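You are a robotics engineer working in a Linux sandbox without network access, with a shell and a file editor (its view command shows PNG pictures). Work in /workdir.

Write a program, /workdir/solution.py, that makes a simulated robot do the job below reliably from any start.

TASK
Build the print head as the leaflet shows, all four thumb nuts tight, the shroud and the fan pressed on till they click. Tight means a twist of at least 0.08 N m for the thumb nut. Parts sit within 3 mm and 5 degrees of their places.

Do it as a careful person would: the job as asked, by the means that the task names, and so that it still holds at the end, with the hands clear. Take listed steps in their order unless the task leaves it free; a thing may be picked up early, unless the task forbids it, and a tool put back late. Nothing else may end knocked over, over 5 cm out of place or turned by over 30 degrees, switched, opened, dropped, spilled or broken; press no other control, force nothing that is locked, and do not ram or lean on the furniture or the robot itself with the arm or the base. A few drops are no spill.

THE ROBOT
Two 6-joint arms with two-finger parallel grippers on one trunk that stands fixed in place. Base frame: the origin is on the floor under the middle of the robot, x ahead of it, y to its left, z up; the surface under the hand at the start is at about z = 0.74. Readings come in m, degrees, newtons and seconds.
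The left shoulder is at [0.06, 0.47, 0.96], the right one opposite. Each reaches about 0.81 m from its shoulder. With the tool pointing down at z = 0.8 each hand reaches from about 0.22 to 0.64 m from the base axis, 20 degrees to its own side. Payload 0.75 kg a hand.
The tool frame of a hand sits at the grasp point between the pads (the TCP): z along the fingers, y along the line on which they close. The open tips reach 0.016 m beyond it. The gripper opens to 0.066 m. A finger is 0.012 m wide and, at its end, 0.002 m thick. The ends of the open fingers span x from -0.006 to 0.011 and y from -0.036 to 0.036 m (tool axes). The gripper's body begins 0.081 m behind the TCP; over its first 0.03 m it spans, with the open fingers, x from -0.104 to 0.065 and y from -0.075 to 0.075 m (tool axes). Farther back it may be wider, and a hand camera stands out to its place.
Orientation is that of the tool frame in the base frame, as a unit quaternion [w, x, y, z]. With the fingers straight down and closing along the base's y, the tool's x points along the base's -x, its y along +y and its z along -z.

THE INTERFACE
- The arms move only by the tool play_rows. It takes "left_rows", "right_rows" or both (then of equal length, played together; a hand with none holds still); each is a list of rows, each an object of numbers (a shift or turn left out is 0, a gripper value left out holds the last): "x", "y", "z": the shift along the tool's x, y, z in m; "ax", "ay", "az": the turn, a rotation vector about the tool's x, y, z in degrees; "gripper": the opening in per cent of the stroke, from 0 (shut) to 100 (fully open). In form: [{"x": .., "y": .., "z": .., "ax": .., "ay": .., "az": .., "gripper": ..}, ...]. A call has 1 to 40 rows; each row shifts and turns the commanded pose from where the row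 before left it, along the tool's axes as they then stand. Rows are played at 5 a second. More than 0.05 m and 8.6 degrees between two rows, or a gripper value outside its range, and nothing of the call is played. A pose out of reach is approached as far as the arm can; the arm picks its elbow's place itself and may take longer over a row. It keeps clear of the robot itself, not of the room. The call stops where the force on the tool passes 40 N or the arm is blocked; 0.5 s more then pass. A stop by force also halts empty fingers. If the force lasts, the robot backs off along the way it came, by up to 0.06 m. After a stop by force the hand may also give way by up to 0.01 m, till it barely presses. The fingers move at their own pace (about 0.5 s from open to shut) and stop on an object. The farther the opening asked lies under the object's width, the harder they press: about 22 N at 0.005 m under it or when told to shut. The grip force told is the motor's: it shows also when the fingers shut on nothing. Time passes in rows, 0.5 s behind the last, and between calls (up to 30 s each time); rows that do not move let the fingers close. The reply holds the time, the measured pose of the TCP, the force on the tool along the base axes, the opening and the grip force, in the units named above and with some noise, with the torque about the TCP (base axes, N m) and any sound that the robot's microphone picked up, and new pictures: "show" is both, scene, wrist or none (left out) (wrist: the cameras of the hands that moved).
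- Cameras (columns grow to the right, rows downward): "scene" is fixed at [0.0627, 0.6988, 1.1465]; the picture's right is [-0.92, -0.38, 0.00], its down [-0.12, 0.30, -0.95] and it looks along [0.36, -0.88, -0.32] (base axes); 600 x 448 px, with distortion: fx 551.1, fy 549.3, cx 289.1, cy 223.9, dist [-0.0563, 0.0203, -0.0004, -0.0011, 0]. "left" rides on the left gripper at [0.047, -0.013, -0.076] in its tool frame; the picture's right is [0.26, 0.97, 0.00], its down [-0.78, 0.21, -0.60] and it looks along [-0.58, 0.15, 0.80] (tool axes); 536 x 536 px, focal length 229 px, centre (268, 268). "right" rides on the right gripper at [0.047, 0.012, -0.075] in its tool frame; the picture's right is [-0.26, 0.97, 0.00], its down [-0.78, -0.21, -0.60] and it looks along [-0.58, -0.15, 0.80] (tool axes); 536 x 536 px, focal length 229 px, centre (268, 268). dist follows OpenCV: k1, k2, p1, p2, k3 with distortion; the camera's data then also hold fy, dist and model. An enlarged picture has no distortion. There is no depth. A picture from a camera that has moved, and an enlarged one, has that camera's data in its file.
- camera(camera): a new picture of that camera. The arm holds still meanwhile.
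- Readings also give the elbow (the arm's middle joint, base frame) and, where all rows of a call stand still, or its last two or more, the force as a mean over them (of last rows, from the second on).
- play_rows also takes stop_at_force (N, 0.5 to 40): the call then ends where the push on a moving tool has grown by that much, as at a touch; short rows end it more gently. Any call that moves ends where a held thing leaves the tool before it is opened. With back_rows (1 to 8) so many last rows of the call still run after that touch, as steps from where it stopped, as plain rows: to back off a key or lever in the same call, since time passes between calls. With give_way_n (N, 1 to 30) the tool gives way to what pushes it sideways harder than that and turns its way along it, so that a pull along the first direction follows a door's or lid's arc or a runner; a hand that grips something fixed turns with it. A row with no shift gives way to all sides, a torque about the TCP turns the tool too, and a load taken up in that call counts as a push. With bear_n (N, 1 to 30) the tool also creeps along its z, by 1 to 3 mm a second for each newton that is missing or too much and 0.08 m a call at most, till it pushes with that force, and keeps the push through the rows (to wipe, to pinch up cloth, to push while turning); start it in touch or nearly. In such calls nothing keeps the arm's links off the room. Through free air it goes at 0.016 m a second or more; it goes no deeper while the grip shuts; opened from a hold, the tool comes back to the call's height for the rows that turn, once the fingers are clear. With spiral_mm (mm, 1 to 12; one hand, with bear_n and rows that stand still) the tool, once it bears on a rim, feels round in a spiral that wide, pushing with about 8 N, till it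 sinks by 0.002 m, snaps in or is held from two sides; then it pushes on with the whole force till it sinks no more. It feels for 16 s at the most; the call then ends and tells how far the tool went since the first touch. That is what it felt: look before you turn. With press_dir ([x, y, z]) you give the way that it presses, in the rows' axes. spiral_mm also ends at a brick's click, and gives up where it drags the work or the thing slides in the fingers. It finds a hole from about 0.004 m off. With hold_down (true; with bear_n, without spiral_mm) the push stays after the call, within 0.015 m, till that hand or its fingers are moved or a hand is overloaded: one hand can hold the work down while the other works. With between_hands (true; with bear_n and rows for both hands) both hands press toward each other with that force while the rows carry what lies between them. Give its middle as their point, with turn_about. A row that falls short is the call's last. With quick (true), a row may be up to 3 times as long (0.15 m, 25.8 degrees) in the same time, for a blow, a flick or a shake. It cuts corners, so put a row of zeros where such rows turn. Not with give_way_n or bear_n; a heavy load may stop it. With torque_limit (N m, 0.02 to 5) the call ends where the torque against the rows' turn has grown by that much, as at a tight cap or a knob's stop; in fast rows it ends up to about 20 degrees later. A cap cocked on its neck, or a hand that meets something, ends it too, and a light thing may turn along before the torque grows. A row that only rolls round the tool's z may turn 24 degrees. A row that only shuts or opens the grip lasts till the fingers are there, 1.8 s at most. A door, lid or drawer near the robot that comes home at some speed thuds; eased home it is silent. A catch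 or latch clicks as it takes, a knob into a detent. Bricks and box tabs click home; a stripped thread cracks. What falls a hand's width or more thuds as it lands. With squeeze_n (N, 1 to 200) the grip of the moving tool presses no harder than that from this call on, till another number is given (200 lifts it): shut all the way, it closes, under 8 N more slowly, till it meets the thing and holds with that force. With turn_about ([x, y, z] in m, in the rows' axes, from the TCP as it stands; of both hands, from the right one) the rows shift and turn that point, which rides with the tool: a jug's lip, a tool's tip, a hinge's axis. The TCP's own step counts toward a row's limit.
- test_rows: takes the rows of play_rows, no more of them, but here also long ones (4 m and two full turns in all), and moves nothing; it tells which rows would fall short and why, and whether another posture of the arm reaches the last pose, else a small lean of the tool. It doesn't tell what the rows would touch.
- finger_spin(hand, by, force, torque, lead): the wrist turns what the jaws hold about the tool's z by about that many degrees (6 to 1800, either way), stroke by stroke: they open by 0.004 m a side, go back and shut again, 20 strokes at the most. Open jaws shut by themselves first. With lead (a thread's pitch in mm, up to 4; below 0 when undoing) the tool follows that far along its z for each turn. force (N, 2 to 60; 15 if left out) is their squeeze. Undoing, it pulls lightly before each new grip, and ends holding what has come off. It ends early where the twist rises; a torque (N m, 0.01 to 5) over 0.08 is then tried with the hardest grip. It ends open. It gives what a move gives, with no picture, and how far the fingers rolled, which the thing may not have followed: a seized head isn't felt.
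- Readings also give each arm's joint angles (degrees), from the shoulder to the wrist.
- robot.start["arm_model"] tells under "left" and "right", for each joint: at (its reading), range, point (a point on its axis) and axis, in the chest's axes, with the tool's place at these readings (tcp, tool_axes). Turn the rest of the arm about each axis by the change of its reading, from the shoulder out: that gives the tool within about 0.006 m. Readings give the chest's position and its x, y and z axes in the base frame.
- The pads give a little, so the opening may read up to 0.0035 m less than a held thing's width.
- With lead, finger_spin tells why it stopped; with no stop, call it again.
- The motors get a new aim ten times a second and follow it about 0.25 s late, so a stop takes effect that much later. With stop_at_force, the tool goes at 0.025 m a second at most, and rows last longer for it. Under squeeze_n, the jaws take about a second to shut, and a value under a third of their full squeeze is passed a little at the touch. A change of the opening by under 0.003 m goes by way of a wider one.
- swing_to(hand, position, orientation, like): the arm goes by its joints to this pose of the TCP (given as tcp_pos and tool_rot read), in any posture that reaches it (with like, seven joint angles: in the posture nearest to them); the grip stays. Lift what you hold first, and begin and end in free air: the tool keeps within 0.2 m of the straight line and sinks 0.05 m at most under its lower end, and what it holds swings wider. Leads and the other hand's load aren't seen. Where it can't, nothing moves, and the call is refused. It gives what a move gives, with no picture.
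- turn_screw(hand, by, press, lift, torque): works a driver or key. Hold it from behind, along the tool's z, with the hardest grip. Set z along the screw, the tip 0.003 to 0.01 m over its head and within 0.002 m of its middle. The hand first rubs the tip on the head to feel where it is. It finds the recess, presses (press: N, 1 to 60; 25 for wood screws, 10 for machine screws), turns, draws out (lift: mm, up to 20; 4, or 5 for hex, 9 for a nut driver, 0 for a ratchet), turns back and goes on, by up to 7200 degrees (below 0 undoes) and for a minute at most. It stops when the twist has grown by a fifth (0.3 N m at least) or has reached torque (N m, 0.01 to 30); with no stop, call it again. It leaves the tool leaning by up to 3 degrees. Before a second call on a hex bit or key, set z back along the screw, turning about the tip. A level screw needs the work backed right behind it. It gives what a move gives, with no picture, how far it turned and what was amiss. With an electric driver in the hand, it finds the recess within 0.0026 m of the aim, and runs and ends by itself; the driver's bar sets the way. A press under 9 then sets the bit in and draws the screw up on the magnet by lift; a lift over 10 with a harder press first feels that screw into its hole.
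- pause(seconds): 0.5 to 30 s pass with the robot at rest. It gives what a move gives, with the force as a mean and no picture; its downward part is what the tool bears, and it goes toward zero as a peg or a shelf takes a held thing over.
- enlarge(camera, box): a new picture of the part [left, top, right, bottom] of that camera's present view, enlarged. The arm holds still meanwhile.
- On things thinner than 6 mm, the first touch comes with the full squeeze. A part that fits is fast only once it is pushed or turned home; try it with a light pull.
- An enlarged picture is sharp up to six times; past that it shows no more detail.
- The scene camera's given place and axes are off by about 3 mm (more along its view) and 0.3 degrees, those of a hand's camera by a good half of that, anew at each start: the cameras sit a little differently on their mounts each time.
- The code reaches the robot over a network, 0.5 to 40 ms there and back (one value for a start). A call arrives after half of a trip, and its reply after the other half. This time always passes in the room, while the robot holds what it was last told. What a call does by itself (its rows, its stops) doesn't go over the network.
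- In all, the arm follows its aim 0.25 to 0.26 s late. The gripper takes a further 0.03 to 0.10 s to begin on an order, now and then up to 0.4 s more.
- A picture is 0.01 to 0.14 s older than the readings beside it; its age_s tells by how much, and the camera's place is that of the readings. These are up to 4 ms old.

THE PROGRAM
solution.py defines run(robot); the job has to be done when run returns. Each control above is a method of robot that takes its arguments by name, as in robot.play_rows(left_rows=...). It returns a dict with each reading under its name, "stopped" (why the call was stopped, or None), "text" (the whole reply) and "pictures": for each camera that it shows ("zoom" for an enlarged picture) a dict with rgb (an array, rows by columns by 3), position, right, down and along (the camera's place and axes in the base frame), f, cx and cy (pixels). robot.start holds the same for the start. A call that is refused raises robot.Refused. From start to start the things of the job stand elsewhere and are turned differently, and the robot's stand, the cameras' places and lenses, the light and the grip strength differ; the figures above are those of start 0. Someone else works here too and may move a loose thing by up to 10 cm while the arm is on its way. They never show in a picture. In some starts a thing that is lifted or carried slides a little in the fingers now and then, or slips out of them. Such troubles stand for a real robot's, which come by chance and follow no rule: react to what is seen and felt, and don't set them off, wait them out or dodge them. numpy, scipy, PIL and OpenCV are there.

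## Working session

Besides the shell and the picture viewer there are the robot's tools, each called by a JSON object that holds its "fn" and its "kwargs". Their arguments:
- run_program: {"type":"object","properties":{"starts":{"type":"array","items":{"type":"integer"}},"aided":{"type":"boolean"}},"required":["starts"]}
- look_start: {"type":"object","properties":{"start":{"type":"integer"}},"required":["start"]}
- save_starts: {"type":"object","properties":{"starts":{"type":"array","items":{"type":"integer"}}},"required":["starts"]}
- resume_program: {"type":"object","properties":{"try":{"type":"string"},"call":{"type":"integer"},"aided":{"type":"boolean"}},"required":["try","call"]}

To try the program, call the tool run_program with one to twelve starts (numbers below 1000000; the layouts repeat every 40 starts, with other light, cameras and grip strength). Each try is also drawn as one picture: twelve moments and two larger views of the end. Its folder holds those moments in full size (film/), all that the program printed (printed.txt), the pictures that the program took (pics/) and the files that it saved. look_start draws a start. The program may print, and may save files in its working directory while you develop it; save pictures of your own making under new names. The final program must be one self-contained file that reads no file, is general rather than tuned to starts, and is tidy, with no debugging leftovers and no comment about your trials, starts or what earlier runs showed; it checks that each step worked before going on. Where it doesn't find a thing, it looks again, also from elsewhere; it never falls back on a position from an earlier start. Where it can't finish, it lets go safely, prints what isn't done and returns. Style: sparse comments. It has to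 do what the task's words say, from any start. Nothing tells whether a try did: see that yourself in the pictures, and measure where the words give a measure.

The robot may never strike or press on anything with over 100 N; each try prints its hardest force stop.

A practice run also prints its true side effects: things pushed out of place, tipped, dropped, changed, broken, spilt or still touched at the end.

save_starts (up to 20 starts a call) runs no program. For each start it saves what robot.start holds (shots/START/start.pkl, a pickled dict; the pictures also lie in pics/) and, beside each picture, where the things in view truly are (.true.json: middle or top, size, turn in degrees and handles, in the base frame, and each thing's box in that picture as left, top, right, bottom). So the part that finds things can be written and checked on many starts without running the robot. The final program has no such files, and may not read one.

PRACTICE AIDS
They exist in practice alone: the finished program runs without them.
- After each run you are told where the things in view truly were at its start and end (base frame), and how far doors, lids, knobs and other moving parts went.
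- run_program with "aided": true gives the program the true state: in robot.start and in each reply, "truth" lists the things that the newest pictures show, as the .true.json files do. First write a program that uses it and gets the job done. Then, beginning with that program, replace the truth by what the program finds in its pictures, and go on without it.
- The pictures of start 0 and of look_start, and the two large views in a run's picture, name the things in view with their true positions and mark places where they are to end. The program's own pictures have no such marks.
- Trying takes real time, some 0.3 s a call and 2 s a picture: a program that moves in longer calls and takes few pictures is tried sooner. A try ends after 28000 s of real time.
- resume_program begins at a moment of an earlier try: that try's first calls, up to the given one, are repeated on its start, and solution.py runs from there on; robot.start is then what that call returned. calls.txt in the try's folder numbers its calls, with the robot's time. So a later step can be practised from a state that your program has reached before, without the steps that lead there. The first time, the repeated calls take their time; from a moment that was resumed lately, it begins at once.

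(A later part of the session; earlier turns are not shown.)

{"fn": "run_program", "kwargs": {"starts": [100,101,102,109,120,122,123,127,130,134,136,138], "aided": true}}

```text
start 100: the program ran to its end; ended at 1116 s after 928 calls; force stops 0; side effects: none; picture: runs/042_start100/film.png
truly, at the start (base frame, m): carriage plate middle [0.431, 0.095, 0.76], turned 102.0 degrees; round spacer middle [0.204, 0.108, 0.744], turned -40.0 degrees; carriage wheel middle [0.572, -0.18, 0.745], turned -41.0 degrees; round spacer middle [0.429, -0.013, 0.744], turned 50.0 degrees; carriage wheel middle [0.301, 0.011, 0.745], turned -179.0 degrees; hex spacer middle [0.328, 0.366, 0.744], turned 143.0 degrees; carriage wheel middle [0.347, 0.169, 0.745], turned 177.0 degrees; hex spacer middle [0.266, 0.338, 0.744], turned 164.0 degrees; carriage wheel middle [0.213, -0.169, 0.745], turned 29.0 degrees; hot end mount middle [0.475, 0.286, 0.753], turned 169.0 degrees; hot end middle [0.37, 0.252, 0.751], turned -34.0 degrees; thumb nut middle [0.519, 0.101, 0.745], turned -91.0 degrees; thumb nut middle [0.329, -0.101, 0.745], turned 79.0 degrees; thumb nut middle [0.373, -0.007, 0.745], turned 139.0 degrees; thumb nut middle [0.278, 0.169, 0.745], turned 123.0 degrees; fan shroud middle [0.483, -0.105, 0.755], turned 22.0 degrees
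truly, at the end (base frame, m): carriage plate middle [0.364, -0.183, 0.76], turned 85.0 degrees; round spacer middle [0.337, -0.141, 0.75], turned 59.0 degrees; carriage wheel middle [0.337, -0.141, 0.76], turned -15.0 degrees; carriage wheel middle [0.33, -0.221, 0.76], turned 40.0 degrees; carriage wheel middle [0.397, -0.146, 0.76], turned 130.0 degrees; hex spacer middle [0.397, -0.146, 0.75], turned -20.0 degrees; carriage wheel middle [0.39, -0.226, 0.76], turned 175.0 degrees; hot end mount middle [0.363, -0.184, 0.778], turned 85.0 degrees; hot end middle [0.362, -0.183, 0.784], turned 85.0 degrees; thumb nut middle [0.397, -0.146, 0.779], turned 13.0 degrees; thumb nut middle [0.33, -0.221, 0.779], turned 158.0 degrees; thumb nut middle [0.337, -0.141, 0.779], turned -69.0 degrees; thumb nut middle [0.39, -0.226, 0.779], turned -138.0 degrees; fan shroud middle [0.363, -0.184, 0.789], turned -95.0 degrees; hot end fan middle [0.363, -0.184, 0.804], turned 175.0 degrees; black lead middle [0.296, -0.45, 0.743]

start 101: the program ran to its end; ended at 1157 s after 992 calls; force stops 0; side effects: none; picture: runs/042_start101/film.png
truly, at the start (base frame, m): carriage plate middle [0.467, -0.053, 0.76], turned 24.0 degrees; round spacer middle [0.558, 0.132, 0.744], turned 93.0 degrees; carriage wheel middle [0.336, -0.219, 0.745], turned 131.0 degrees; round spacer middle [0.314, 0.108, 0.744], turned 152.0 degrees; carriage wheel middle [0.434, 0.09, 0.745], turned -124.0 degrees; hex spacer middle [0.392, 0.212, 0.744], turned -126.0 degrees; carriage wheel middle [0.329, -0.113, 0.745], turned 15.0 degrees; hex spacer middle [0.489, 0.275, 0.744], turned 21.0 degrees; carriage wheel middle [0.459, 0.146, 0.745], turned -110.0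 degrees; hot end mount middle [0.577, 0.218, 0.753], turned 170.0 degrees; hot end middle [0.37, 0.062, 0.751], turned 39.0 degrees; thumb nut middle [0.396, -0.175, 0.745], turned 64.0 degrees; thumb nut middle [0.544, -0.159, 0.745], turned 69.0 degrees; thumb nut middle [0.375, -0.03, 0.745], turned 90.0 degrees; thumb nut middle [0.317, -0.043, 0.745], turned -57.0 degrees; fan shroud middle [0.564, 0.072, 0.755], turned 47.0 degrees
truly, at the end (base frame, m): carriage plate middle [0.361, 0.144, 0.76], turned 165.0 degrees; round spacer middle [0.315, 0.125, 0.75], turned -45.0 degrees; carriage wheel middle [0.33, 0.184, 0.76], turned -15.0 degrees; carriage wheel middle [0.315, 0.125, 0.76], turned 90.0 degrees; hex spacer middle [0.407, 0.163, 0.75], turned -17.0 degrees; carriage wheel middle [0.407, 0.163, 0.76], turned 148.0 degrees; hex spacer middle [0.33, 0.184, 0.75], turned -174.0 degrees; carriage wheel middle [0.392, 0.105, 0.76], turned -82.0 degrees; hot end mount middle [0.361, 0.144, 0.778], turned 165.0 degrees; hot end middle [0.361, 0.142, 0.784], turned 165.0 degrees; thumb nut middle [0.408, 0.163, 0.779], turned 112.0 degrees; thumb nut middle [0.33, 0.183, 0.779], turned -134.0 degrees; thumb nut middle [0.315, 0.125, 0.779], turned 113.0 degrees; thumb nut middle [0.392, 0.105, 0.779], turned -119.0 degrees; fan shroud middle [0.361, 0.144, 0.789], turned -15.0 degrees; hot end fan middle [0.361, 0.144, 0.804], turned 165.0 degrees

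start 102: the program ran to its end; ended at 1065 s after 890 calls; force stops 0; side effects: none; picture: runs/042_start102/film.png
truly, at the start (base frame, m): carriage plate middle [0.333, 0.136, 0.76], turned -158.0 degrees; round spacer middle [0.578, 0.426, 0.744], turned 159.0 degrees; carriage wheel middle [0.343, -0.061, 0.745], turned 117.0 degrees; round spacer middle [0.491, 0.145, 0.744], turned -161.0 degrees; carriage wheel middle [0.494, -0.111, 0.745], turned -74.0 degrees; hex spacer middle [0.474, 0.291, 0.744], turned 20.0 degrees; carriage wheel middle [0.326, -0.112, 0.745], turned -41.0 degrees; hex spacer middle [0.287, 0.26, 0.744], turned 41.0 degrees; carriage wheel middle [0.285, 0.035, 0.745], turned -157.0 degrees; hot end mount middle [0.573, 0.284, 0.753], turned -154.0 degrees; hot end middle [0.442, 0.384, 0.751], turned 60.0 degrees; thumb nut middle [0.538, 0.073, 0.745], turned 168.0 degrees; thumb nut middle [0.472, 0.056, 0.745], turned 91.0 degrees; thumb nut middle [0.397, -0.01, 0.745], turned -110.0 degrees; thumb nut middle [0.544, -0.06, 0.745], turned 120.0 degrees; fan shroud middle [0.491, -0.026, 0.755], turned 93.0 degrees
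truly, at the end (base frame, m): carriage plate middle [0.366, 0.24, 0.76], turned 136.0 degrees; carriage wheel middle [0.316, 0.246, 0.76], turned -20.0 degrees; round spacer middle [0.316, 0.246, 0.75], turned 76.0 degrees; carriage wheel middle [0.358, 0.289, 0.76], turned 164.0 degrees; hex spacer middle [0.358, 0.289, 0.75], turned -166.0 degrees; carriage wheel middle [0.415, 0.233, 0.76], turned 35.0 degrees; hex spacer middle [0.416, 0.233, 0.75], turned 16.0 degrees; hot end mount middle [0.366, 0.24, 0.778], turned 135.0 degrees; hot end middle [0.364, 0.238, 0.784], turned 135.0 degrees; thumb nut middle [0.358, 0.289, 0.779], turned 4.0 degrees; thumb nut middle [0.373, 0.191, 0.779], turned 167.0 degrees; thumb nut middle [0.316, 0.247, 0.779], turned 23.0 degrees; thumb nut middle [0.415, 0.233, 0.779], turned -78.0 degrees; fan shroud middle [0.366, 0.24, 0.789], turned -45.0 degrees; hot end fan middle [0.366, 0.24, 0.804], turned 135.0 degrees; black lead middle [0.346, -0.45, 0.743]

start 109: the program ran to its end; ended at 995 s after 918 calls; force stops 0; side effects: none; picture: runs/042_start109/film.png
truly, at the start (base frame, m): carriage plate middle [0.467, 0.05, 0.76], turned -149.0 degrees; round spacer middle [0.512, -0.088, 0.744], turned -180.0 degrees; carriage wheel middle [0.431, -0.264, 0.745], turned 90.0 degrees; round spacer middle [0.442, 0.176, 0.744], turned -8.0 degrees; carriage wheel middle [0.561, -0.111, 0.745], turned 34.0 degrees; hex spacer middle [0.607, 0.148, 0.744], turned 119.0 degrees; carriage wheel middle [0.368, 0.101, 0.745], turned 83.0 degrees; hex spacer middle [0.51, 0.271, 0.744], turned -4.0 degrees; carriage wheel middle [0.315, 0.073, 0.745], turned -128.0 degrees; hot end mount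 middle [0.459, 0.355, 0.753], turned -165.0 degrees; hot end middle [0.334, 0.316, 0.751], turned 26.0 degrees; thumb nut middle [0.573, -0.228, 0.745], turned -122.0 degrees; thumb nut middle [0.55, -0.048, 0.745], turned 102.0 degrees; thumb nut middle [0.634, -0.29, 0.745], turned 52.0 degrees; thumb nut middle [0.464, -0.074, 0.745], turned 44.0 degrees; fan shroud middle [0.319, -0.31, 0.755], turned 117.0 degrees
truly, at the end (base frame, m): carriage plate middle [0.34, -0.034, 0.76], turned 138.0 degrees; round spacer middle [0.291, -0.029, 0.75], turned -145.0 degrees; carriage wheel middle [0.35, -0.083, 0.76], turned 7.0 degrees; round spacer middle [0.35, -0.083, 0.75], turned -81.0 degrees; carriage wheel middle [0.331, 0.015, 0.76], turned 22.0 degrees; hex spacer middle [0.331, 0.015, 0.75], turned 1.0 degrees; carriage wheel middle [0.39, -0.039, 0.76], turned 83.0 degrees; hex spacer middle [0.39, -0.039, 0.75], turned -40.0 degrees; carriage wheel middle [0.291, -0.03, 0.76], turned 96.0 degrees; hot end mount middle [0.34, -0.034, 0.778], turned 138.0 degrees; hot end middle [0.339, -0.036, 0.784], turned 138.0 degrees; thumb nut middle [0.291, -0.029, 0.779], turned 27.0 degrees; thumb nut middle [0.331, 0.015, 0.779], turned -81.0 degrees; thumb nut middle [0.39, -0.038, 0.779], turned -118.0 degrees; thumb nut middle [0.35, -0.083, 0.779], turned 164.0 degrees; fan shroud middle [0.34, -0.034, 0.789], turned 138.0 degrees

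start 120: the program ran to its end; ended at 1170 s after 1003 calls; force stops 0; side effects: none; picture: runs/042_start120/film.png
truly, at the start (base frame, m): carriage plate middle [0.445, -0.043, 0.76], turned -86.0 degrees; round spacer middle [0.537, -0.117, 0.744], turned 172.0 degrees; carriage wheel middle [0.318, -0.034, 0.745], turned -101.0 degrees; round spacer middle [0.305, 0.084, 0.744], turned -10.0 degrees; carriage wheel middle [0.33, 0.032, 0.745], turned 40.0 degrees; hex spacer middle [0.445, 0.201, 0.744], turned -169.0 degrees; carriage wheel middle [0.573, -0.312, 0.745], turned 93.0 degrees; hex spacer middle [0.364, -0.03, 0.744], turned -70.0 degrees; carriage wheel middle [0.499, -0.299, 0.745], turned 24.0 degrees; hot end mount middle [0.551, 0.09, 0.753], turned -101.0 degrees; hot end middle [0.369, 0.099, 0.751], turned -56.0 degrees; thumb nut middle [0.571, -0.043, 0.745], turned 142.0 degrees; thumb nut middle [0.605, -0.195, 0.745], turned 30.0 degrees; thumb nut middle [0.362, -0.221, 0.745], turned 172.0 degrees; thumb nut middle [0.414, -0.201, 0.745], turned -3.0 degrees; fan shroud middle [0.499, -0.192, 0.755], turned 91.0 degrees
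truly, at the end (base frame, m): carriage plate middle [0.342, 0.085, 0.76], turned -118.0 degrees; carriage wheel middle [0.35, 0.036, 0.76], turned -134.0 degrees; round spacer middle [0.387, 0.107, 0.75], turned 52.0 degrees; carriage wheel middle [0.387, 0.107, 0.76], turned 129.0 degrees; hex spacer middle [0.297, 0.064, 0.75], turned 109.0 degrees; carriage wheel middle [0.334, 0.135, 0.76], turned 107.0 degrees; hex spacer middle [0.334, 0.135, 0.75], turned 137.0 degrees; carriage wheel middle [0.297, 0.064, 0.76], turned 175.0 degrees; hot end mount middle [0.342, 0.085, 0.778], turned -118.0 degrees; hot end middle [0.344, 0.084, 0.784], turned -118.0 degrees; thumb nut middle [0.297, 0.064, 0.779], turned -28.0 degrees; thumb nut middle [0.334, 0.135, 0.779], turned -96.0 degrees; thumb nut middle [0.387, 0.107, 0.779], turned 28.0 degrees; thumb nut middle [0.35, 0.036, 0.779], turned -160.0 degrees; fan shroud middle [0.342, 0.085, 0.789], turned -118.0 degrees; hot end fan middle [0.342, 0.085, 0.804], turned 62.0 degrees

start 122: the program ran to its end; ended at 1004 s after 883 calls; force stops 0; side effects: none; picture: runs/042_start122/film.png
truly, at the start (base frame, m): carriage plate middle [0.571, 0.015, 0.76], turned 38.0 degrees; round spacer middle [0.268, -0.193, 0.744], turned 148.0 degrees; carriage wheel middle [0.418, -0.323, 0.745], turned 6.0 degrees; round spacer middle [0.499, -0.095, 0.744], turned -57.0 degrees; carriage wheel middle [0.597, -0.155, 0.745], turned -92.0 degrees; hex spacer middle [0.337, 0.117, 0.744], turned 0.0 degrees; carriage wheel middle [0.251, -0.102, 0.745], turned -13.0 degrees; hex spacer middle [0.289, -0.128, 0.744], turned -40.0 degrees; carriage wheel middle [0.615, -0.284, 0.745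], turned 138.0 degrees; hot end mount middle [0.416, 0.011, 0.753], turned -128.0 degrees; hot end middle [0.467, 0.12, 0.751], turned -80.0 degrees; thumb nut middle [0.259, -0.238, 0.745], turned 17.0 degrees; thumb nut middle [0.402, -0.102, 0.745], turned -33.0 degrees; thumb nut middle [0.275, 0.096, 0.745], turned 13.0 degrees; thumb nut middle [0.372, -0.185, 0.745], turned 60.0 degrees; fan shroud middle [0.307, -0.071, 0.755], turned 82.0 degrees
truly, at the end (base frame, m): carriage plate middle [0.345, -0.2, 0.76], turned -60.0 degrees; round spacer middle [0.351, -0.151, 0.75], turned 153.0 degrees; carriage wheel middle [0.351, -0.15, 0.76], turned 67.0 degrees; carriage wheel middle [0.339, -0.25, 0.76], turned -169.0 degrees; carriage wheel middle [0.391, -0.22, 0.76], turned -88.0 degrees; hex spacer middle [0.299, -0.18, 0.75], turned 109.0 degrees; carriage wheel middle [0.299, -0.181, 0.76], turned -15.0 degrees; hot end mount middle [0.345, -0.2, 0.778], turned -60.0 degrees; hot end middle [0.347, -0.199, 0.784], turned -61.0 degrees; thumb nut middle [0.351, -0.15, 0.779], turned 109.0 degrees; thumb nut middle [0.299, -0.18, 0.779], turned 111.0 degrees; thumb nut middle [0.339, -0.25, 0.779], turned 129.0 degrees; thumb nut middle [0.391, -0.22, 0.779], turned 179.0 degrees; fan shroud middle [0.345, -0.2, 0.789], turned 120.0 degrees; hot end fan middle [0.345, -0.2, 0.804], turned -60.0 degrees; blue lead middle [0.346, -0.47, 0.743]

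start 123: the program ran to its end; ended at 1176 s after 914 calls; force stops 0; side effects: none; picture: runs/042_start123/film.png
truly, at the start (base frame, m): carriage plate middle [0.551, 0.367, 0.76], turned -170.0 degrees; round spacer middle [0.336, 0.136, 0.744], turned 45.0 degrees; carriage wheel middle [0.422, 0.381, 0.745], turned -31.0 degrees; round spacer middle [0.422, 0.318, 0.744], turned 153.0 degrees; carriage wheel middle [0.37, 0.024, 0.745], turned -146.0 degrees; hex spacer middle [0.263, 0.185, 0.744], turned 70.0 degrees; carriage wheel middle [0.474, 0.118, 0.745], turned -105.0 degrees; hex spacer middle [0.435, 0.131, 0.744], turned 101.0 degrees; carriage wheel middle [0.284, 0.227, 0.745], turned -59.0 degrees; hot end mount middle [0.419, 0.227, 0.753], turned 11.0 degrees; hot end middle [0.276, 0.112, 0.751], turned -159.0 degrees; thumb nut middle [0.558, -0.189, 0.745], turned 19.0 degrees; thumb nut middle [0.475, -0.089, 0.745], turned -130.0 degrees; thumb nut middle [0.398, -0.04, 0.745], turned 1.0 degrees; thumb nut middle [0.372, -0.096, 0.745], turned 61.0 degrees; fan shroud middle [0.551, 0.083, 0.755], turned -143.0 degrees
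truly, at the end (base frame, m): carriage plate middle [0.401, 0.188, 0.76], turned -180.0 degrees; carriage wheel middle [0.361, 0.158, 0.76], turned -167.0 degrees; carriage wheel middle [0.441, 0.218, 0.76], turned -71.0 degrees; hex spacer middle [0.441, 0.218, 0.75], turned 139.0 degrees; carriage wheel middle [0.36, 0.218, 0.76], turned 27.0 degrees; hex spacer middle [0.36, 0.218, 0.75], turned -153.0 degrees; carriage wheel middle [0.44, 0.158, 0.76], turned -42.0 degrees; hot end mount middle [0.401, 0.188, 0.778], turned -180.0 degrees; hot end middle [0.401, 0.185, 0.784], turned -90.0 degrees; thumb nut middle [0.36, 0.218, 0.779], turned -123.0 degrees; thumb nut middle [0.44, 0.218, 0.779], turned 129.0 degrees; thumb nut middle [0.361, 0.158, 0.779], turned -120.0 degrees; thumb nut middle [0.441, 0.158, 0.779], turned -61.0 degrees; fan shroud middle [0.401, 0.188, 0.789], turned -180.0 degrees; hot end fan middle [0.401, 0.188, 0.804], turned 90.0 degrees; blue lead middle [0.346, -0.37, 0.743]

start 127: the program ran to its end; ended at 1059 s after 899 calls; force stops 0; side effects: none; picture: runs/042_start127/film.png
truly, at the start (base frame, m): carriage plate middle [0.405, -0.001, 0.76], turned 151.0 degrees; round spacer middle [0.378, 0.213, 0.744], turned -54.0 degrees; carriage wheel middle [0.336, -0.364, 0.745], turned -21.0 degrees; round spacer middle [0.512, 0.041, 0.744], turned -106.0 degrees; carriage wheel middle [0.245, 0.02, 0.745], turned -17.0 degrees; hex spacer middle [0.304, -0.027, 0.744], turned -30.0 degrees; carriage wheel middle [0.368, -0.225, 0.745], turned 30.0 degrees; hex spacer middle [0.356, 0.13, 0.744], turned 71.0 degrees; carriage wheel middle [0.407, -0.116, 0.745], turned 55.0 degrees;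 hot end mount middle [0.543, 0.227, 0.753], turned -87.0 degrees; hot end middle [0.309, 0.209, 0.751], turned -147.0 degrees; thumb nut middle [0.544, 0.002, 0.745], turned -142.0 degrees; thumb nut middle [0.577, -0.197, 0.745], turned 14.0 degrees; thumb nut middle [0.267, -0.155, 0.745], turned -108.0 degrees; thumb nut middle [0.565, 0.043, 0.745], turned 104.0 degrees; fan shroud middle [0.477, -0.117, 0.755], turned 8.0 degrees
truly, at the end (base frame, m): carriage plate middle [0.352, -0.024, 0.76], turned 147.0 degrees; carriage wheel middle [0.37, -0.071, 0.76], turned -81.0 degrees; round spacer middle [0.303, -0.028, 0.75], turned -156.0 degrees; carriage wheel middle [0.402, -0.021, 0.76], turned 9.0 degrees; carriage wheel middle [0.303, -0.028, 0.76], turned 114.0 degrees; hex spacer middle [0.402, -0.021, 0.75], turned 102.0 degrees; carriage wheel middle [0.335, 0.023, 0.76], turned 93.0 degrees; hot end mount middle [0.352, -0.024, 0.778], turned 147.0 degrees; hot end middle [0.351, -0.026, 0.784], turned 147.0 degrees; thumb nut middle [0.335, 0.023, 0.779], turned -158.0 degrees; thumb nut middle [0.302, -0.028, 0.779], turned 179.0 degrees; thumb nut middle [0.37, -0.071, 0.779], turned 22.0 degrees; thumb nut middle [0.402, -0.021, 0.779], turned -109.0 degrees; fan shroud middle [0.352, -0.024, 0.789], turned -33.0 degrees; hot end fan middle [0.352, -0.024, 0.804], turned -32.0 degrees; blue lead middle [0.296, -0.42, 0.743]

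start 130: the program ran to its end; ended at 1110 s after 1007 calls; force stops 0; side effects: none; picture: runs/042_start130/film.png
truly, at the start (base frame, m): carriage plate middle [0.453, -0.077, 0.76], turned -79.0 degrees; round spacer middle [0.456, 0.227, 0.744], turned 90.0 degrees; carriage wheel middle [0.322, -0.282, 0.745], turned -159.0 degrees; round spacer middle [0.306, 0.067, 0.744], turned -141.0 degrees; carriage wheel middle [0.465, -0.321, 0.745], turned -40.0 degrees; hex spacer middle [0.381, 0.121, 0.744], turned 104.0 degrees; carriage wheel middle [0.336, -0.35, 0.745], turned -56.0 degrees; hex spacer middle [0.407, 0.253, 0.744], turned -168.0 degrees; carriage wheel middle [0.548, -0.035, 0.745], turned 101.0 degrees; hot end mount middle [0.486, 0.126, 0.753], turned 130.0 degrees; hot end middle [0.336, -0.157, 0.751], turned 136.0 degrees; thumb nut middle [0.436, -0.241, 0.745], turned -171.0 degrees; thumb nut middle [0.254, 0.012, 0.745], turned -157.0 degrees; thumb nut middle [0.367, -0.446, 0.745], turned -66.0 degrees; thumb nut middle [0.413, -0.201, 0.745], turned -98.0 degrees; fan shroud middle [0.553, -0.13, 0.755], turned -103.0 degrees
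truly, at the end (base frame, m): carriage plate middle [0.337, -0.07, 0.76], turned -164.0 degrees; round spacer middle [0.384, -0.088, 0.75], turned 61.0 degrees; carriage wheel middle [0.384, -0.088, 0.76], turned 151.0 degrees; carriage wheel middle [0.367, -0.03, 0.76], turned -12.0 degrees; carriage wheel middle [0.308, -0.11, 0.76], turned 141.0 degrees; carriage wheel middle [0.291, -0.052, 0.76], turned 26.0 degrees; hot end mount middle [0.338, -0.07, 0.778], turned -164.0 degrees; hot end middle [0.338, -0.071, 0.784], turned -164.0 degrees; thumb nut middle [0.307, -0.11, 0.779], turned -44.0 degrees; thumb nut middle [0.291, -0.053, 0.779], turned -25.0 degrees; thumb nut middle [0.384, -0.088, 0.779], turned 74.0 degrees; thumb nut middle [0.367, -0.03, 0.779], turned 22.0 degrees; fan shroud middle [0.338, -0.07, 0.789], turned 16.0 degrees; hot end fan middle [0.338, -0.07, 0.804], turned -164.0 degrees; guide post middle [0.455, 0.379, 0.776], turned -90.0 degrees; blue lead middle [0.346, -0.52, 0.743]

start 134: the program ran to its end; ended at 1262 s after 1226 calls; force stops 0; side effects: none; picture: runs/042_start134/film.png
truly, at the start (base frame, m): carriage plate middle [0.506, 0.054, 0.76], turned 118.0 degrees; round spacer middle [0.576, 0.175, 0.744], turned -35.0 degrees; carriage wheel middle [0.472, -0.094, 0.745], turned 30.0 degrees; round spacer middle [0.381, 0.219, 0.744], turned 2.0 degrees; carriage wheel middle [0.337, 0.183, 0.745], turned -147.0 degrees; hex spacer middle [0.266, 0.287, 0.744], turned 8.0 degrees; carriage wheel middle [0.407, 0.096, 0.745], turned 106.0 degrees; hex spacer middle [0.267, 0.34, 0.744], turned -3.0 degrees; carriage wheel middle [0.319, 0.135, 0.745], turned 152.0 degrees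; hot end mount middle [0.547, 0.329, 0.753], turned -139.0 degrees; hot end middle [0.404, 0.366, 0.751], turned -173.0 degrees; thumb nut middle [0.623, 0.02, 0.745], turned 144.0 degrees; thumb nut middle [0.322, -0.076, 0.745], turned -29.0 degrees; thumb nut middle [0.275, 0.169, 0.745], turned -118.0 degrees; thumb nut middle [0.527, 0.158, 0.745], turned 13.0 degrees; fan shroud middle [0.619, -0.153, 0.755], turned 13.0 degrees
truly, at the end (base frame, m): carriage plate middle [0.357, 0.033, 0.76], turned 29.0 degrees; round spacer middle [0.378, 0.078, 0.75], turned 97.0 degrees; carriage wheel middle [0.407, 0.026, 0.76], turned 17.0 degrees; round spacer middle [0.308, 0.04, 0.75], turned -133.0 degrees; carriage wheel middle [0.308, 0.039, 0.76], turned 74.0 degrees; carriage wheel middle [0.337, -0.013, 0.76], turned 29.0 degrees; carriage wheel middle [0.378, 0.078, 0.76], turned -4.0 degrees; hot end mount middle [0.358, 0.032, 0.778], turned 29.0 degrees; hot end middle [0.356, 0.034, 0.784], turned 29.0 degrees; thumb nut middle [0.407, 0.026, 0.779], turned -86.0 degrees; thumb nut middle [0.337, -0.013, 0.779], turned 82.0 degrees; thumb nut middle [0.308, 0.04, 0.779], turned -36.0 degrees; thumb nut middle [0.378, 0.078, 0.779], turned 91.0 degrees; fan shroud middle [0.358, 0.032, 0.789], turned 29.0 degrees; hot end fan middle [0.358, 0.032, 0.804], turned 119.0 degrees; blue lead middle [0.346, -0.37, 0.743]

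start 136: the program ran to its end; ended at 1097 s after 890 calls; force stops 0; side effects: none; picture: runs/042_start136/film.png
truly, at the start (base frame, m): carriage plate middle [0.526, 0.098, 0.76], turned -93.0 degrees; round spacer middle [0.42, 0.096, 0.744], turned -34.0 degrees; carriage wheel middle [0.366, -0.115, 0.745], turned 113.0 degrees; round spacer middle [0.583, 0.293, 0.744], turned 70.0 degrees; carriage wheel middle [0.656, -0.233, 0.745], turned -162.0 degrees; hex spacer middle [0.451, 0.022, 0.744], turned 62.0 degrees; carriage wheel middle [0.392, 0.023, 0.745], turned -178.0 degrees; hex spacer middle [0.296, 0.402, 0.744], turned -25.0 degrees; carriage wheel middle [0.323, 0.153, 0.745], turned 43.0 degrees; hot end mount middle [0.432, 0.312, 0.753], turned -27.0 degrees; hot end middle [0.529, -0.071, 0.751], turned -109.0 degrees; thumb nut middle [0.56, -0.02, 0.745], turned -101.0 degrees; thumb nut middle [0.642, -0.153, 0.745], turned 78.0 degrees; thumb nut middle [0.425, -0.026, 0.745], turned -119.0 degrees; thumb nut middle [0.403, 0.132, 0.745], turned -82.0 degrees; fan shroud middle [0.508, -0.291, 0.755], turned -13.0 degrees
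truly, at the end (base frame, m): carriage plate middle [0.352, -0.072, 0.76], turned -167.0 degrees; round spacer middle [0.397, -0.092, 0.75], turned -47.0 degrees; carriage wheel middle [0.319, -0.11, 0.76], turned -67.0 degrees; round spacer middle [0.319, -0.11, 0.75], turned -50.0 degrees; carriage wheel middle [0.306, -0.052, 0.76], turned 140.0 degrees; hex spacer middle [0.306, -0.052, 0.75], turned -65.0 degrees; carriage wheel middle [0.397, -0.092, 0.76], turned -150.0 degrees; hex spacer middle [0.384, -0.034, 0.75], turned 124.0 degrees; carriage wheel middle [0.384, -0.034, 0.76], turned -146.0 degrees; hot end mount middle [0.352, -0.073, 0.778], turned -167.0 degrees; hot end middle [0.352, -0.075, 0.784], turned -167.0 degrees; thumb nut middle [0.306, -0.052, 0.779], turned 9.0 degrees; thumb nut middle [0.384, -0.034, 0.779], turned -155.0 degrees; thumb nut middle [0.32, -0.11, 0.779], turned -12.0 degrees; thumb nut middle [0.398, -0.093, 0.779], turned -4.0 degrees; fan shroud middle [0.352, -0.073, 0.789], turned 13.0 degrees

start 138: the program ran to its end; ended at 1052 s after 880 calls; force stops 0; side effects: none; picture: runs/042_start138/film.png
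truly, at the start (base frame, m): carriage plate middle [0.455, 0.097, 0.76], turned -43.0 degrees; round spacer middle [0.576, 0.257, 0.744], turned 116.0 degrees; carriage wheel middle [0.389, -0.044, 0.745], turned 4.0 degrees; round spacer middle [0.341, 0.081, 0.744], turned 177.0 degrees; carriage wheel middle [0.446, -0.042, 0.745], turned 31.0 degrees; hex spacer middle [0.353, 0.141, 0.744], turned -130.0 degrees; carriage wheel middle [0.337, -0.087, 0.745], turned 92.0 degrees; hex spacer middle [0.665, 0.119, 0.744], turned -21.0 degrees; carriage wheel middle [0.581, 0.035, 0.745], turned 159.0 degrees; hot end mount middle [0.415, 0.31, 0.753], turned -52.0 degrees; hot end middle [0.335, 0.203, 0.751], turned -92.0 degrees; thumb nut middle [0.567, -0.203, 0.745], turned -96.0 degrees; thumb nut middle [0.39, -0.208, 0.745], turned -73.0 degrees; thumb nut middle [0.651, -0.153, 0.745], turned -40.0 degrees; thumb nut middle [0.417, -0.129, 0.745], turned 50.0 degrees; fan shroud middle [0.523, -0.127, 0.755], turned 62.0 degrees
truly, at the end (base frame, m): carriage plate middle [0.34, -0.022, 0.76], turned -94.0 degrees; carriage wheel middle [0.373, 0.015, 0.76], turned 18.0 degrees; carriage wheel middle [0.313, 0.02, 0.76], turned 11.0 degrees; hex spacer middle [0.313, 0.02, 0.75], turned 86.0 degrees; carriage wheel middle [0.367, -0.065, 0.76], turned -16.0 degrees; carriage wheel middle [0.307, -0.06, 0.76], turned -3.0 degrees; hot end mount middle [0.341, -0.022, 0.778], turned -94.0 degrees; hot end middle [0.343, -0.022, 0.784], turned -94.0 degrees; thumb nut middle [0.313, 0.02, 0.779], turned 56.0 degrees; thumb nut middle [0.373, 0.015, 0.779], turned 41.0 degrees; thumb nut middle [0.307, -0.06, 0.779], turned 47.0 degrees; thumb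 nut middle [0.367, -0.065, 0.779], turned 164.0 degrees; fan shroud middle [0.341, -0.022, 0.789], turned 86.0 degrees; hot end fan middle [0.341, -0.022, 0.804], turned -4.0 degrees; blue lead middle [0.396, -0.37, 0.743]; black lead middle [0.396, -0.5, 0.743]
```

```bash
cd /workdir; for d in runs/042_start*/; do echo "--- $d"; grep -E 'Trying|Stopped|built|All parts|While|STOP.*force|== shoved|forget|pull|HOOKED|pop|thud' $d/log.txt | cut -c1-130 | head -14; done
```

```text
--- runs/042_start100/
Trying again: the mount slipped out.
The print head is built.
--- runs/042_start101/
== shoved ['hotend']
== shoved ['hotend']
  forget hotend [370.45  61.92]
The print head is built.
--- runs/042_start102/
Trying again: the nut is not where it was.
The print head is built.
--- runs/042_start109/
    pull 0.7422598168450453 False
The print head is built.
--- runs/042_start120/
Trying again: the hotend is not where it was.
The print head is built.
--- runs/042_start122/
Trying again: the nut is not where it was.
The print head is built.
--- runs/042_start123/
Trying again: the mount slipped out.
== shoved ['mount']
Trying again: the hotend is not where it was.
Trying again: the hotend slipped out.
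Trying again: the hotend slipped out.
Trying again: the hotend slipped out.
The print head is built.
--- runs/042_start127/
    pull 0.7316450671893663 True
The print head is built.
--- runs/042_start130/
    pull 0.7473325780129225 True
The print head is built.
--- runs/042_start134/
  forget shroud [ 655.29 -139.51]
  forget fan [ 527.34 -291.59]
  forget nut [335.02 -99.96]
  forget wheel [485.11 -99.8 ]
  forget wheel [320.48 123.81]
  forget wheel [336.06 172.58]
  forget wheel [409.69  88.76]
  forget nut [526.95 155.6 ]
  forget round [379.19 210.38]
  forget fan [ 488.16 -301.99]
  forget nut [337.74 -96.31]
  forget wheel [ 487.26 -102.52]
  forget nut [626.83  20.89]
  forget plate [506.69  49.73]
--- runs/042_start136/
The print head is built.
--- runs/042_start138/
The print head is built.
```

```bash
cd /workdir; grep -n -E '== pick hotend|TRUE hotend|found hotend|Trying|HEARD|shoved' runs/042_start123/log.txt | cut -c1-170; echo; awk '/^==/{exit} {print NR": "$0}' runs/042_start134/log.txt | grep -E 'found|forget|gather|fingers|s\) .*;' | cut -c1-250 | head -70; tail -3 runs/042_start134/log.txt
```

```text
13:  found hotend [279.33 113.74] -159 0.56 0.94
409:Trying again: the mount slipped out.
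418:== shoved ['mount']
778:== pick hotend [277.12 112.25] left tilt 0 0 width 0.022 clock 967
781:Trying again: the hotend is not where it was.
785:  found hotend [351.06  75.69] -122 0.70 1.00
786:== pick hotend [351.06  75.69] left tilt 0 0 width 0.022 clock 976
792:    TRUE hotend [0.35, 0.075, 0.751] yaw -122.0 tilt 0 [0.74, 0.762] mine [351.4  75.4 740. ]
795:Trying again: the hotend slipped out.
803:  found hotend [426.65  55.77] 47 0.59 0.94
806:== pick hotend [426.71  55.75] left tilt 0 0 width 0.022 clock 994
812:    TRUE hotend [0.426, 0.055, 0.751] yaw -133.0 tilt 180 [0.74, 0.762] mine [426.9  55.6 740. ]
815:Trying again: the hotend slipped out.
819:  found hotend [423.98  51.47] 95 0.47 0.89
822:== pick hotend [424.11  51.38] left tilt 0 0 width 0.022 clock 1009
830:    TRUE hotend [0.424, 0.05, 0.751] yaw -12.0 tilt 90 [0.74, 0.762] mine [423.7  51.3 740. ]
833:Trying again: the hotend slipped out.
837:  found hotend [426.45  38.51] 71 0.43 0.89
840:== pick hotend [426.69  38.35] left tilt 0 0 width 0.022 clock 1030
852:    TRUE hotend [0.426, 0.038, 0.751] yaw -34.0 tilt 90 [0.74, 0.762] mine [426.5  39.1 740. ]
872:    TRUE hotend [0.401, 0.185, 0.784] yaw -86.0 tilt 90 [0.773, 0.795] mine [401.4 186.4 773.3]
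913:  HEARD 859 snap
960:  HEARD 906 snap

1: fingers left [np.float64(0.91), np.float64(0.94)] [[1.7, -0.8, -0.9], [1.7, -0.8, -1.0]]
6:   found plate [494.01  54.36] 119 0.60 1.00
8:    pic 3 (call 7, 5 s) plate 0.28/221 c0.14 s1; mount 0.85/324 c1.00 s6 +0/0
10:   found mount [536.17 341.65] -136 0.85 1.00
14:    pic 5 (call 9, 5 s) mount 0.29/400 c0.29 s2; plate 0.29/400 c0.12 s0 +0/0
16:    pic 6 (call 10, 5 s) mount 0.33/400 c0.06 s2; plate 0.26/400 c0.42 s8 +0/0
18:    pic 7 (call 11, 5 s) hotend 0.43/214 c0.19 s1; fan 0.39/220 c0.00 s1 +0/0
20:    pic 8 (call 12, 5 s) fan 0.30/179 c0.23 s0; hotend 0.64/235 c1.00 s3 +0/0
21:   found hotend [386.54 374.63] -168 0.64 1.00
27:    pic 11 (call 15, 5 s) wheel 0.21/102 c0.25 s0; nut 0.84/68 c1.00 s0 +0/0
28:   found nut [272.6  167.29] 0 0.84 1.00
31:   found wheel [320.31 136.4 ] -0 0.80 1.00
34:   found wheel [334.04 185.85] 0 0.79 1.00
37:   found wheel [411.19 104.82] 0 0.85 1.00
39:    pic 15 (call 19, 5 s) wheel 0.46/102 c0.25 s0; nut 0.95/70 c1.00 s0 +0/0
40:   found nut [525.91 176.22] 0 0.95 1.00
42:    pic 16 (call 20, 5 s) wheel 0.33/102 c0.06 s0; nut 0.87/69 c1.00 s0 +0/0
43:   found nut [340.53 -76.01] 0 0.87 1.00
45:    pic 17 (call 21, 5 s) wheel 0.50/97 c0.31 s0; nut 0.92/70 c1.00 s0 +0/0
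46:   found nut [632.79  46.33] -0 0.92 1.00
57:   found round [375.68 225.39] 0 0.67 1.00
60:   found hex [254.48 284.87] 15 0.82 1.00
63:   found round [574.36 197.09] 0 0.69 1.00
66:   found hex [251.61 337.73] 62 0.79 1.00
81:    pic 32 (call 37, 15 s) plate 0.79/176 s14 [7.4, -8.7, 1.9]; mount 0.81/400 s14 [-3.2, -0.8, -2.5]; hotend 0.54/235 s6 [-1.7, 0.5, 0.4]; !wheel 0.38/27 s0 [0.2, -0.0, -0.1]; wheel 0.82/102 s16 [-2.9, 0.3, -0.3] +4/4
86:    pic 34 (call 40, 17 s) plate 0.70/365 s11 [1.9, -2.1, -1.1]; mount 0.81/400 s6 [-1.6, 0.2, -0.9]; nut 0.80/69 s1 [0.3, -0.3, -1.8]; round 0.71/106 s0 [0.1, -0.1, -0.5] +0/0
92:    pic 37 (call 44, 23 s) plate 0.69/400 s11 [3.2, -0.4, -2.3]; wheel 0.81/57 s10 [-1.8, 0.9, 2.2]; wheel 0.83/102 s4 [-0.5, 0.2, -2.4]; nut 0.85/24 s0 [-0.1, -0.2, -0.3]; nut 0.69/70 s3 [-1.2, -0.9, -3.3] +1/1
99:   found wheel [488.59 -90.1 ] 0 0.86 1.00
101:    pic 41 (call 49, 30 s) mount 0.84/400 s1 [-1.2, -0.4, -0.6]; hotend 0.62/232 s1 [-0.6, -0.5, 0.1]; wheel 0.59/102 s0 [-0.1, -0.3, -0.4]; wheel 0.84/102 s0 [-0.0, -0.2, -0.5]; nut 0.56/69 s0 [-0.8, -0.4, -1.2] +2/2
102: fingers right [np.float64(0.88), np.float64(0.83)] [[-0.0, 0.7, 4.0], [-0.1, 0.7, 4.2]]
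103:    pic 42 (call 54, 38 s) wheel 0.60/86 s2 [-5.0, 13.8, 3.0]; wheel 0.83/102 s23 [-16.9, -27.5, -4.4]; !nut 0.53/69 s32 [4.7, -9.6, -1.4]; nut 0.53/70 s7 [-2.1, 4.4, -5.0] +0/0
106:   found shroud [ 655.53 -139.53] 25 0.49 1.00
113:   found fan [ 527.34 -291.59] 53 0.60 1.00
118:    pic 49 (call 63, 42 s) !plate 0.22/80 s21 [9.7, 6.2, 6.9]; !shroud 0.19/252 s2 [1.2, -4.1, 0.8]; !fan 0.15/219 s1 [1.0, -2.8, 0.0]; !wheel 0.11/78 s0 [0.4, 0.3, -0.1]; !nut 0.13/58 s1 [1.3, -1.0, -1.1] +0/0
119:   forget shroud [ 655.29 -139.51]
120:   forget fan [ 527.34 -291.59]
121:   forget nut [335.02 -99.96]
124:   found fan [ 488.43 -303.99] 53 0.73 1.00
131:    pic 54 (call 72, 45 s) !plate 0.09/231 s1 [0.7, 3.5, 1.7]; fan 0.71/219 s20 [6.0, -7.7, 2.3]; !wheel 0.11/102 s0 [-0.8, 0.3, 0.2]; !nut 0.32/41 s1 [-2.0, 0.7, -1.0] +0/0
132:   forget wheel [485.11 -99.8 ]
138:    pic 57 (call 76, 45 s) wheel 0.35/102 c0.12 s0; nut 0.37/70 c0.75 s0 +0/0
140:    pic 58 (call 77, 45 s) wheel 0.27/94 c0.19 s0; nut 0.29/70 c0.38 s0 +0/0
144:    pic 60 (call 79, 45 s) wheel 0.18/102 c0.06 s0; nut 0.30/70 c0.38 s0 +0/0
159:    pic 68 (call 88, 52 s) !plate 0.38/339 s24 [-0.3, -4.9, -10.0]; !mount 0.28/400 s3 [-5.4, 2.0, -0.3]; !hotend 0.26/210 s34 [17.6, 4.9, 10.3]; !wheel 0.36/102 s46 [18.3, 0.1, -0.2]; !wheel 0.17/99 s2 [-0.3, 1.9, 3.5] +1/7
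160:   forget wheel [320.48 123.81]
161:   forget wheel [336.06 172.58]
162:   forget wheel [409.69  88.76]
163:   forget nut [526.95 155.6 ]
164:   forget round [379.19 210.38]
166:    pic 69 (call 94, 52 s) wheel 0.22/102 c0.31 s0; nut 0.62/69 c1.00 s13 +0/0
167:   found nut [337.57 -96.61] 0 0.62 1.00
176:   found wheel [ 487.26 -102.52] -0 0.66 1.00
178:    pic 74 (call 99, 52 s) wheel 0.43/87 c0.19 s0; nut 0.47/69 c0.88 s0 +0/0
203:    pic 87 (call 113, 62 s) !fan 0.75/218 s32 [-6.5, 8.8, -4.9]; !nut 0.18/70 s6 [-6.7, -3.5, -0.7] +0/0
204:   forget fan [ 488.16 -301.99]
205:   forget nut [337.74 -96.31]
278:   gather ['shroud', 'fan', 'wheel', 'nut', 'round']
279:    pic 124 (call 153, 71 s) !plate 0.33/126 s10 [-0.1, -6.1, -3.2]; !wheel 0.50/102 s17 [-5.9, -0.5, -3.9]; !nut 0.69/70 s64 [-10.4, -3.9, -11.1] +0/0
280:   forget wheel [ 487.26 -102.52]
281:   forget nut [626.83  20.89]
286:   found wheel [ 475.9  -104.44] 0 0.63 1.00
290:    pic 128 (call 159, 71 s) wheel 0.36/101 c0.12 s0; nut 0.59/70 c1.00 s1 +0/0
291:   found nut [609.19  12.7 ] 0 0.59 1.00
298:   gather ['shroud', 'fan', 'wheel', 'nut', 'round']
299:    pic 132 (call 164, 74 s) !plate 0.37/133 s26 [-6.3, -5.3, -4.6]; wheel 0.81/102 s7 [0.7, 1.6, -4.4]; nut 0.69/69 s1 [1.5, 1.9, -2.2] +0/0
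308:   gather ['shroud', 'fan', 'wheel', 'nut', 'round']
310:    pic 137 (call 171, 80 s) plate 0.74/400 s6 [2.7, -0.6, -1.2]; !nut 0.52/69 s44 [8.9, 9.0, 7.0]; round 0.71/106 s1 [-0.1, 0.4, -1.1] +0/0
312:    pic 138 (call 173, 80 s) fan 0.38/220 c0.08 s1; shroud 0.76/262 c1.00 s0 +0/0
313:   found shroud [ 628.01 -153.78] 15 0.76 1.00
319:    pic 141 (call 176, 80 s) wheel 0.22/102 c0.19 s0; nut 0.89/69 c1.00 s1 +0/0
    closed 0.0449 [-0.56 -0.07  0.58  0.09 -0.02 -0.22]
The print head is built.
END clock 1262 calls 1226 real 3125
```

```bash
cd /workdir; sed -n 786,875p runs/042_start123/log.txt | cut -c1-170; grep -n -E 'TRUE hotend' runs/039_start64/log.txt | cut -c1-140; grep -c 'slipped' runs/0[34]*/log.txt | grep -v ':0'; grep -h 'slipped' runs/0[34]*/log.txt | sort | uniq -c
```

```text
== pick hotend [351.06  75.69] left tilt 0 0 width 0.022 clock 976
   pic 249 (call 742, 978 s) plate 0.55/400 s1 [-0.2, -0.3, 0.8]; shroud 0.69/64 s1 [0.2, 0.7, -0.5]; hotend 0.65/229 s0 [0.1, -0.2, 0.2] +0/0
    settle [  1.11  -1.01 -26.77   0.06  -0.04   0.09]
    settle [-0.66 -0.07  0.5   0.12  0.21 -0.06]
   pic 250 (call 744, 980 s) plate 0.54/371 s1 [0.0, -0.1, 0.5]; shroud 0.67/56 s0 [0.2, 0.2, -0.3]; hotend 0.64/221 s1 [-0.1, 0.2, 0.3] +0/0
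    settle [-0.67  0.28 -0.98  0.12  0.2  -0.08]
    TRUE hotend [0.35, 0.075, 0.751] yaw -122.0 tilt 0 [0.74, 0.762] mine [351.4  75.4 740. ]
    closed 0.0209 [-0.84  0.15 -0.61  0.19  0.14 -0.09]
  STOP left stopped in row 9 (left hand): the held thing left the tool; the commanded pose is now the measured one
Trying again: the hotend slipped out.
   pic 251 (call 751, 988 s) plate 0.72/400 s0 [0.2, 0.2, 0.3]; fan 0.79/137 s0 [-0.3, -0.3, 0.1] +0/0
  gather ['hotend']
   pic 252 (call 753, 990 s) plate 0.73/400 s0 [0.1, 0.2, -0.2]; fan 0.78/113 s0 [0.2, -0.7, -0.6] +0/0
  gather ['hotend']
   pic 253 (call 755, 992 s) plate 0.70/400 s0 [-0.2, 0.5, 0.1]; fan 0.76/220 s1 [-0.6, -1.2, -0.8] +0/0
   spot pic  [428.  52.] ['hotend']
   pic 254 (call 756, 992 s) hotend 0.59/243 c0.94 s1 +0/0
  found hotend [426.65  55.77] 47 0.59 0.94
  gather ['hotend']
   pic 255 (call 758, 994 s) plate 0.58/387 s1 [-0.2, 0.1, 0.3]; shroud 0.63/111 s0 [-0.1, 0.2, -0.2]; hotend 0.53/196 s0 [0.1, 0.1, -0.5]; fan 0.77/156 s1 [-0.6, -0.3, -
== pick hotend [426.71  55.75] left tilt 0 0 width 0.022 clock 994
   pic 256 (call 760, 996 s) plate 0.50/248 s0 [0.2, -0.0, 0.3]; hotend 0.53/237 s0 [0.2, -0.1, -0.1] +0/0
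    settle [  0.43   1.06 -29.3   -0.01  -0.03   0.25]
    settle [-0.59  0.16 -0.44  0.05 -0.11 -0.17]
   pic 257 (call 762, 997 s) plate 0.55/160 s1 [-0.1, 0.3, -0.2]; hotend 0.50/234 s0 [-0.0, -0.1, -0.1] +0/0
    settle [-0.76 -0.07 -0.93  0.07  0.04 -0.14]
    TRUE hotend [0.426, 0.055, 0.751] yaw -133.0 tilt 180 [0.74, 0.762] mine [426.9  55.6 740. ]
    closed 0.0209 [-0.73  0.02 -0.35  0.09  0.16 -0.09]
  STOP left stopped in row 10 (left hand): the held thing left the tool; the commanded pose is now the measured one
Trying again: the hotend slipped out.
   pic 258 (call 769, 1007 s) plate 0.66/400 s0 [-0.1, 0.3, 0.5]; fan 0.73/122 s0 [-0.3, -0.7, -0.2] +0/0
   spot pic  [426.  50.] ['hotend']
   pic 259 (call 770, 1007 s) hotend 0.47/241 c0.89 s0 +0/0
  found hotend [423.98  51.47] 95 0.47 0.89
  gather ['hotend']
   pic 260 (call 772, 1009 s) plate 0.62/363 s1 [0.0, -0.3, 0.3]; shroud 0.61/132 s0 [0.1, 0.1, -0.2]; hotend 0.41/243 s1 [0.2, -0.2, 0.0]; fan 0.76/200 s0 [-0.5, -0.3, -
== pick hotend [424.11  51.38] left tilt 0 0 width 0.022 clock 1009
   pic 261 (call 774, 1014 s) plate 0.55/297 s1 [-0.3, 0.2, -0.4]; hotend 0.45/239 s0 [-0.5, -0.1, -0.2] +0/0
    settle [ -0.54  -0.75 -27.84  -0.33  -0.13  -0.9 ]
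    settle [ 0.09 -0.45 -0.53  0.04  0.05  0.36]
   pic 262 (call 776, 1016 s) plate 0.49/129 s1 [-0.1, -0.0, 0.5]; hotend 0.41/222 s0 [-0.1, -0.0, 0.3] +0/0
    settle [-0.35  0.78 -2.6   0.39  0.3   0.24]
    settle [-0.27  0.66 -1.78  0.13  0.09  0.24]
    settle [ 1.09  0.7   0.84  0.03 -0.   -0.24]
    TRUE hotend [0.424, 0.05, 0.751] yaw -12.0 tilt 90 [0.74, 0.762] mine [423.7  51.3 740. ]
    closed 0.0209 [ 0.85  0.38  0.92 -0.1   0.11 -0.24]
  STOP left stopped in row 5 (left hand): the held thing left the tool; the commanded pose is now the measured one
Trying again: the hotend slipped out.
   pic 263 (call 785, 1028 s) plate 0.63/400 s1 [-0.2, 0.5, 0.8]; shroud 0.61/133 s0 [0.0, -0.3, -0.4]; fan 0.77/219 s0 [-0.2, -0.9, -0.2] +0/0
   spot pic  [430.  36.] ['hotend']
   pic 264 (call 786, 1028 s) hotend 0.43/211 c0.89 s1 +0/0
  found hotend [426.45  38.51] 71 0.43 0.89
  gather ['hotend']
   pic 265 (call 788, 1030 s) plate 0.62/254 s1 [-0.0, -0.2, 0.1]; shroud 0.66/159 s0 [0.3, 0.0, -0.2]; hotend 0.43/218 s2 [0.5, -0.4, -0.2]; fan 0.77/219 s2 [-1.0, -0.0,
== pick hotend [426.69  38.35] left tilt 0 0 width 0.022 clock 1030
   pic 266 (call 790, 1033 s) plate 0.55/316 s1 [-0.5, -0.2, 0.5]; shroud 0.74/59 s1 [0.2, 0.5, -0.5]; !hotend 0.34/236 s1 [0.7, 0.3, -0.4] +0/0
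   pic 267 (call 791, 1033 s) hotend 0.38/236 s2 [-0.3, 0.7, 0.6] +0/0
    settle [  0.74   0.49 -24.91  -0.25  -0.14   0.86]
    settle [-0.77  0.8  -0.52  0.16  0.21  0.25]
   pic 268 (call 793, 1034 s) plate 0.56/170 s0 [0.0, -0.0, -0.4]; shroud 0.73/56 s0 [0.2, 0.2, -0.0]; !hotend 0.34/232 s1 [-0.0, -0.1, 0.4] +0/0
   pic 269 (call 794, 1034 s) hotend 0.38/232 s2 [-0.2, -0.1, 0.6] +0/0
    settle [-1.23 -0.49 -0.42 -0.07 -0.07 -0.24]
    settle [ 0.26 -1.52  0.11 -0.36 -0.38 -0.23]
    settle [ 0.66 -1.08  1.65 -0.35 -0.36 -0.09]
    settle [ 0.26  0.77 -1.7   0.31 -0.02  0.21]
    settle [ 0.08 -0.38  0.13 -0.06 -0.06 -0.24]
    TRUE hotend [0.426, 0.038, 0.751] yaw -34.0 tilt 90 [0.74, 0.762] mine [426.5  39.1 740. ]
    closed 0.0209 [ 0.09 -0.31  0.19 -0.09 -0.09 -0.23]
   pic 270 (call 803, 1046 s) plate 0.65/400 s1 [-0.2, 0.3, 0.2] +0/0
    grip 0.52/203 s1 [ 1.95 -0.06 27.24] moved [ 0.66 -0.04 -0.57 -0.05  0.79  0.3 ] w 0.0209
   pic 271 (call 804, 1046 s) plate 0.64/182 s5 [0.3, -0.3, 0.4] +0/0
    settle [ 0.19  1.2  -9.9   1.15 -0.28  0.43]
    settle [-0.11  0.21 -0.74  0.17  0.01 -0.06]
   pic 272 (call 806, 1048 s) plate 0.62/400 s1 [0.1, 0.4, 0.1] +0/0
    settle [-0.01  0.46 -1.21  0.19  0.05 -0.07]
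    off [-0.7   0.04  3.46 -0.06  0.02  0.  ] press -0.8 [0.28 0.23 2.18]
   pic 273 (call 809, 1051 s) plate 0.61/400 s2 [0.8, -1.1, 0.4] +0/0
    grip 0.48/196 s0 [ 1.91  0.02 27.33] moved [-0.04  0.08  0.08 -0.29  0.07 -0.12] w 0.0209
   pic 274 (call 810, 1051 s) plate 0.68/155 s4 [0.4, -0.2, 0.1] +0/0
    off [ 0.49 -0.63  0.15 -0.39 -0.2   0.  ] press 1.3 [-4.54  3.92  3.65]
    settle [-0.3  -0.54 -9.82 -0.11 -0.07 -0.  ]
    settle [ 0.24 -0.16  1.1  -0.06 -0.02 -0.02]
    bear 8 press 8.2 [ 1.9 -0.1 11.3]
   pic 275 (call 819, 1061 s) plate 0.58/400 s0 [-0.1, 0.1, -0.5] +0/0
    rests 0.63/156 c0.94 above 1.3 [ 0.42 -0.86  0.59 -1.21  0.54  0.02]
   pic 276 (call 820, 1061 s) plate 0.62/400 s6 [-0.2, 0.1, -1.0] +0/0
    TRUE hotend [0.401, 0.185, 0.784] yaw -86.0 tilt 90 [0.773, 0.795] mine [401.4 186.4 773.3]
    TRUE plate [0.401, 0.188, 0.76] yaw -180.0 tilt 0 [0.74, 0.78] mine [401.3 189.4 740. ]
== pick shroud [553.11  84.65] left tilt 20 0 width 0.046 clock 1061
   pic 277 (call 822, 1067 s) shroud 0.74/218 s1 [-0.9, 0.4, 0.2] +0/0
735:    TRUE hotend [0.465, 0.287, 0.751] yaw -75.0 tilt 0 [0.74, 0.762] mine [467.3 285.5 740. ]
751:    TRUE hotend [0.409, 0.369, 0.751] yaw -67.0 tilt 0 [0.74, 0.762] mine [411.6 368.4 740. ]
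769:    TRUE hotend [0.403, 0.384, 0.751] yaw -90.0 tilt 0 [0.74, 0.762] mine [405.3 383.7 740. ]
790:    TRUE hotend [0.451, 0.166, 0.784] yaw 50.0 tilt 0 [0.773, 0.795] mine [451.7 165.2 773.3]
runs/039_start64/log.txt:2
runs/042_start100/log.txt:1
runs/042_start123/log.txt:4
      5 Trying again: the hotend slipped out.
      2 Trying again: the mount slipped out.
```

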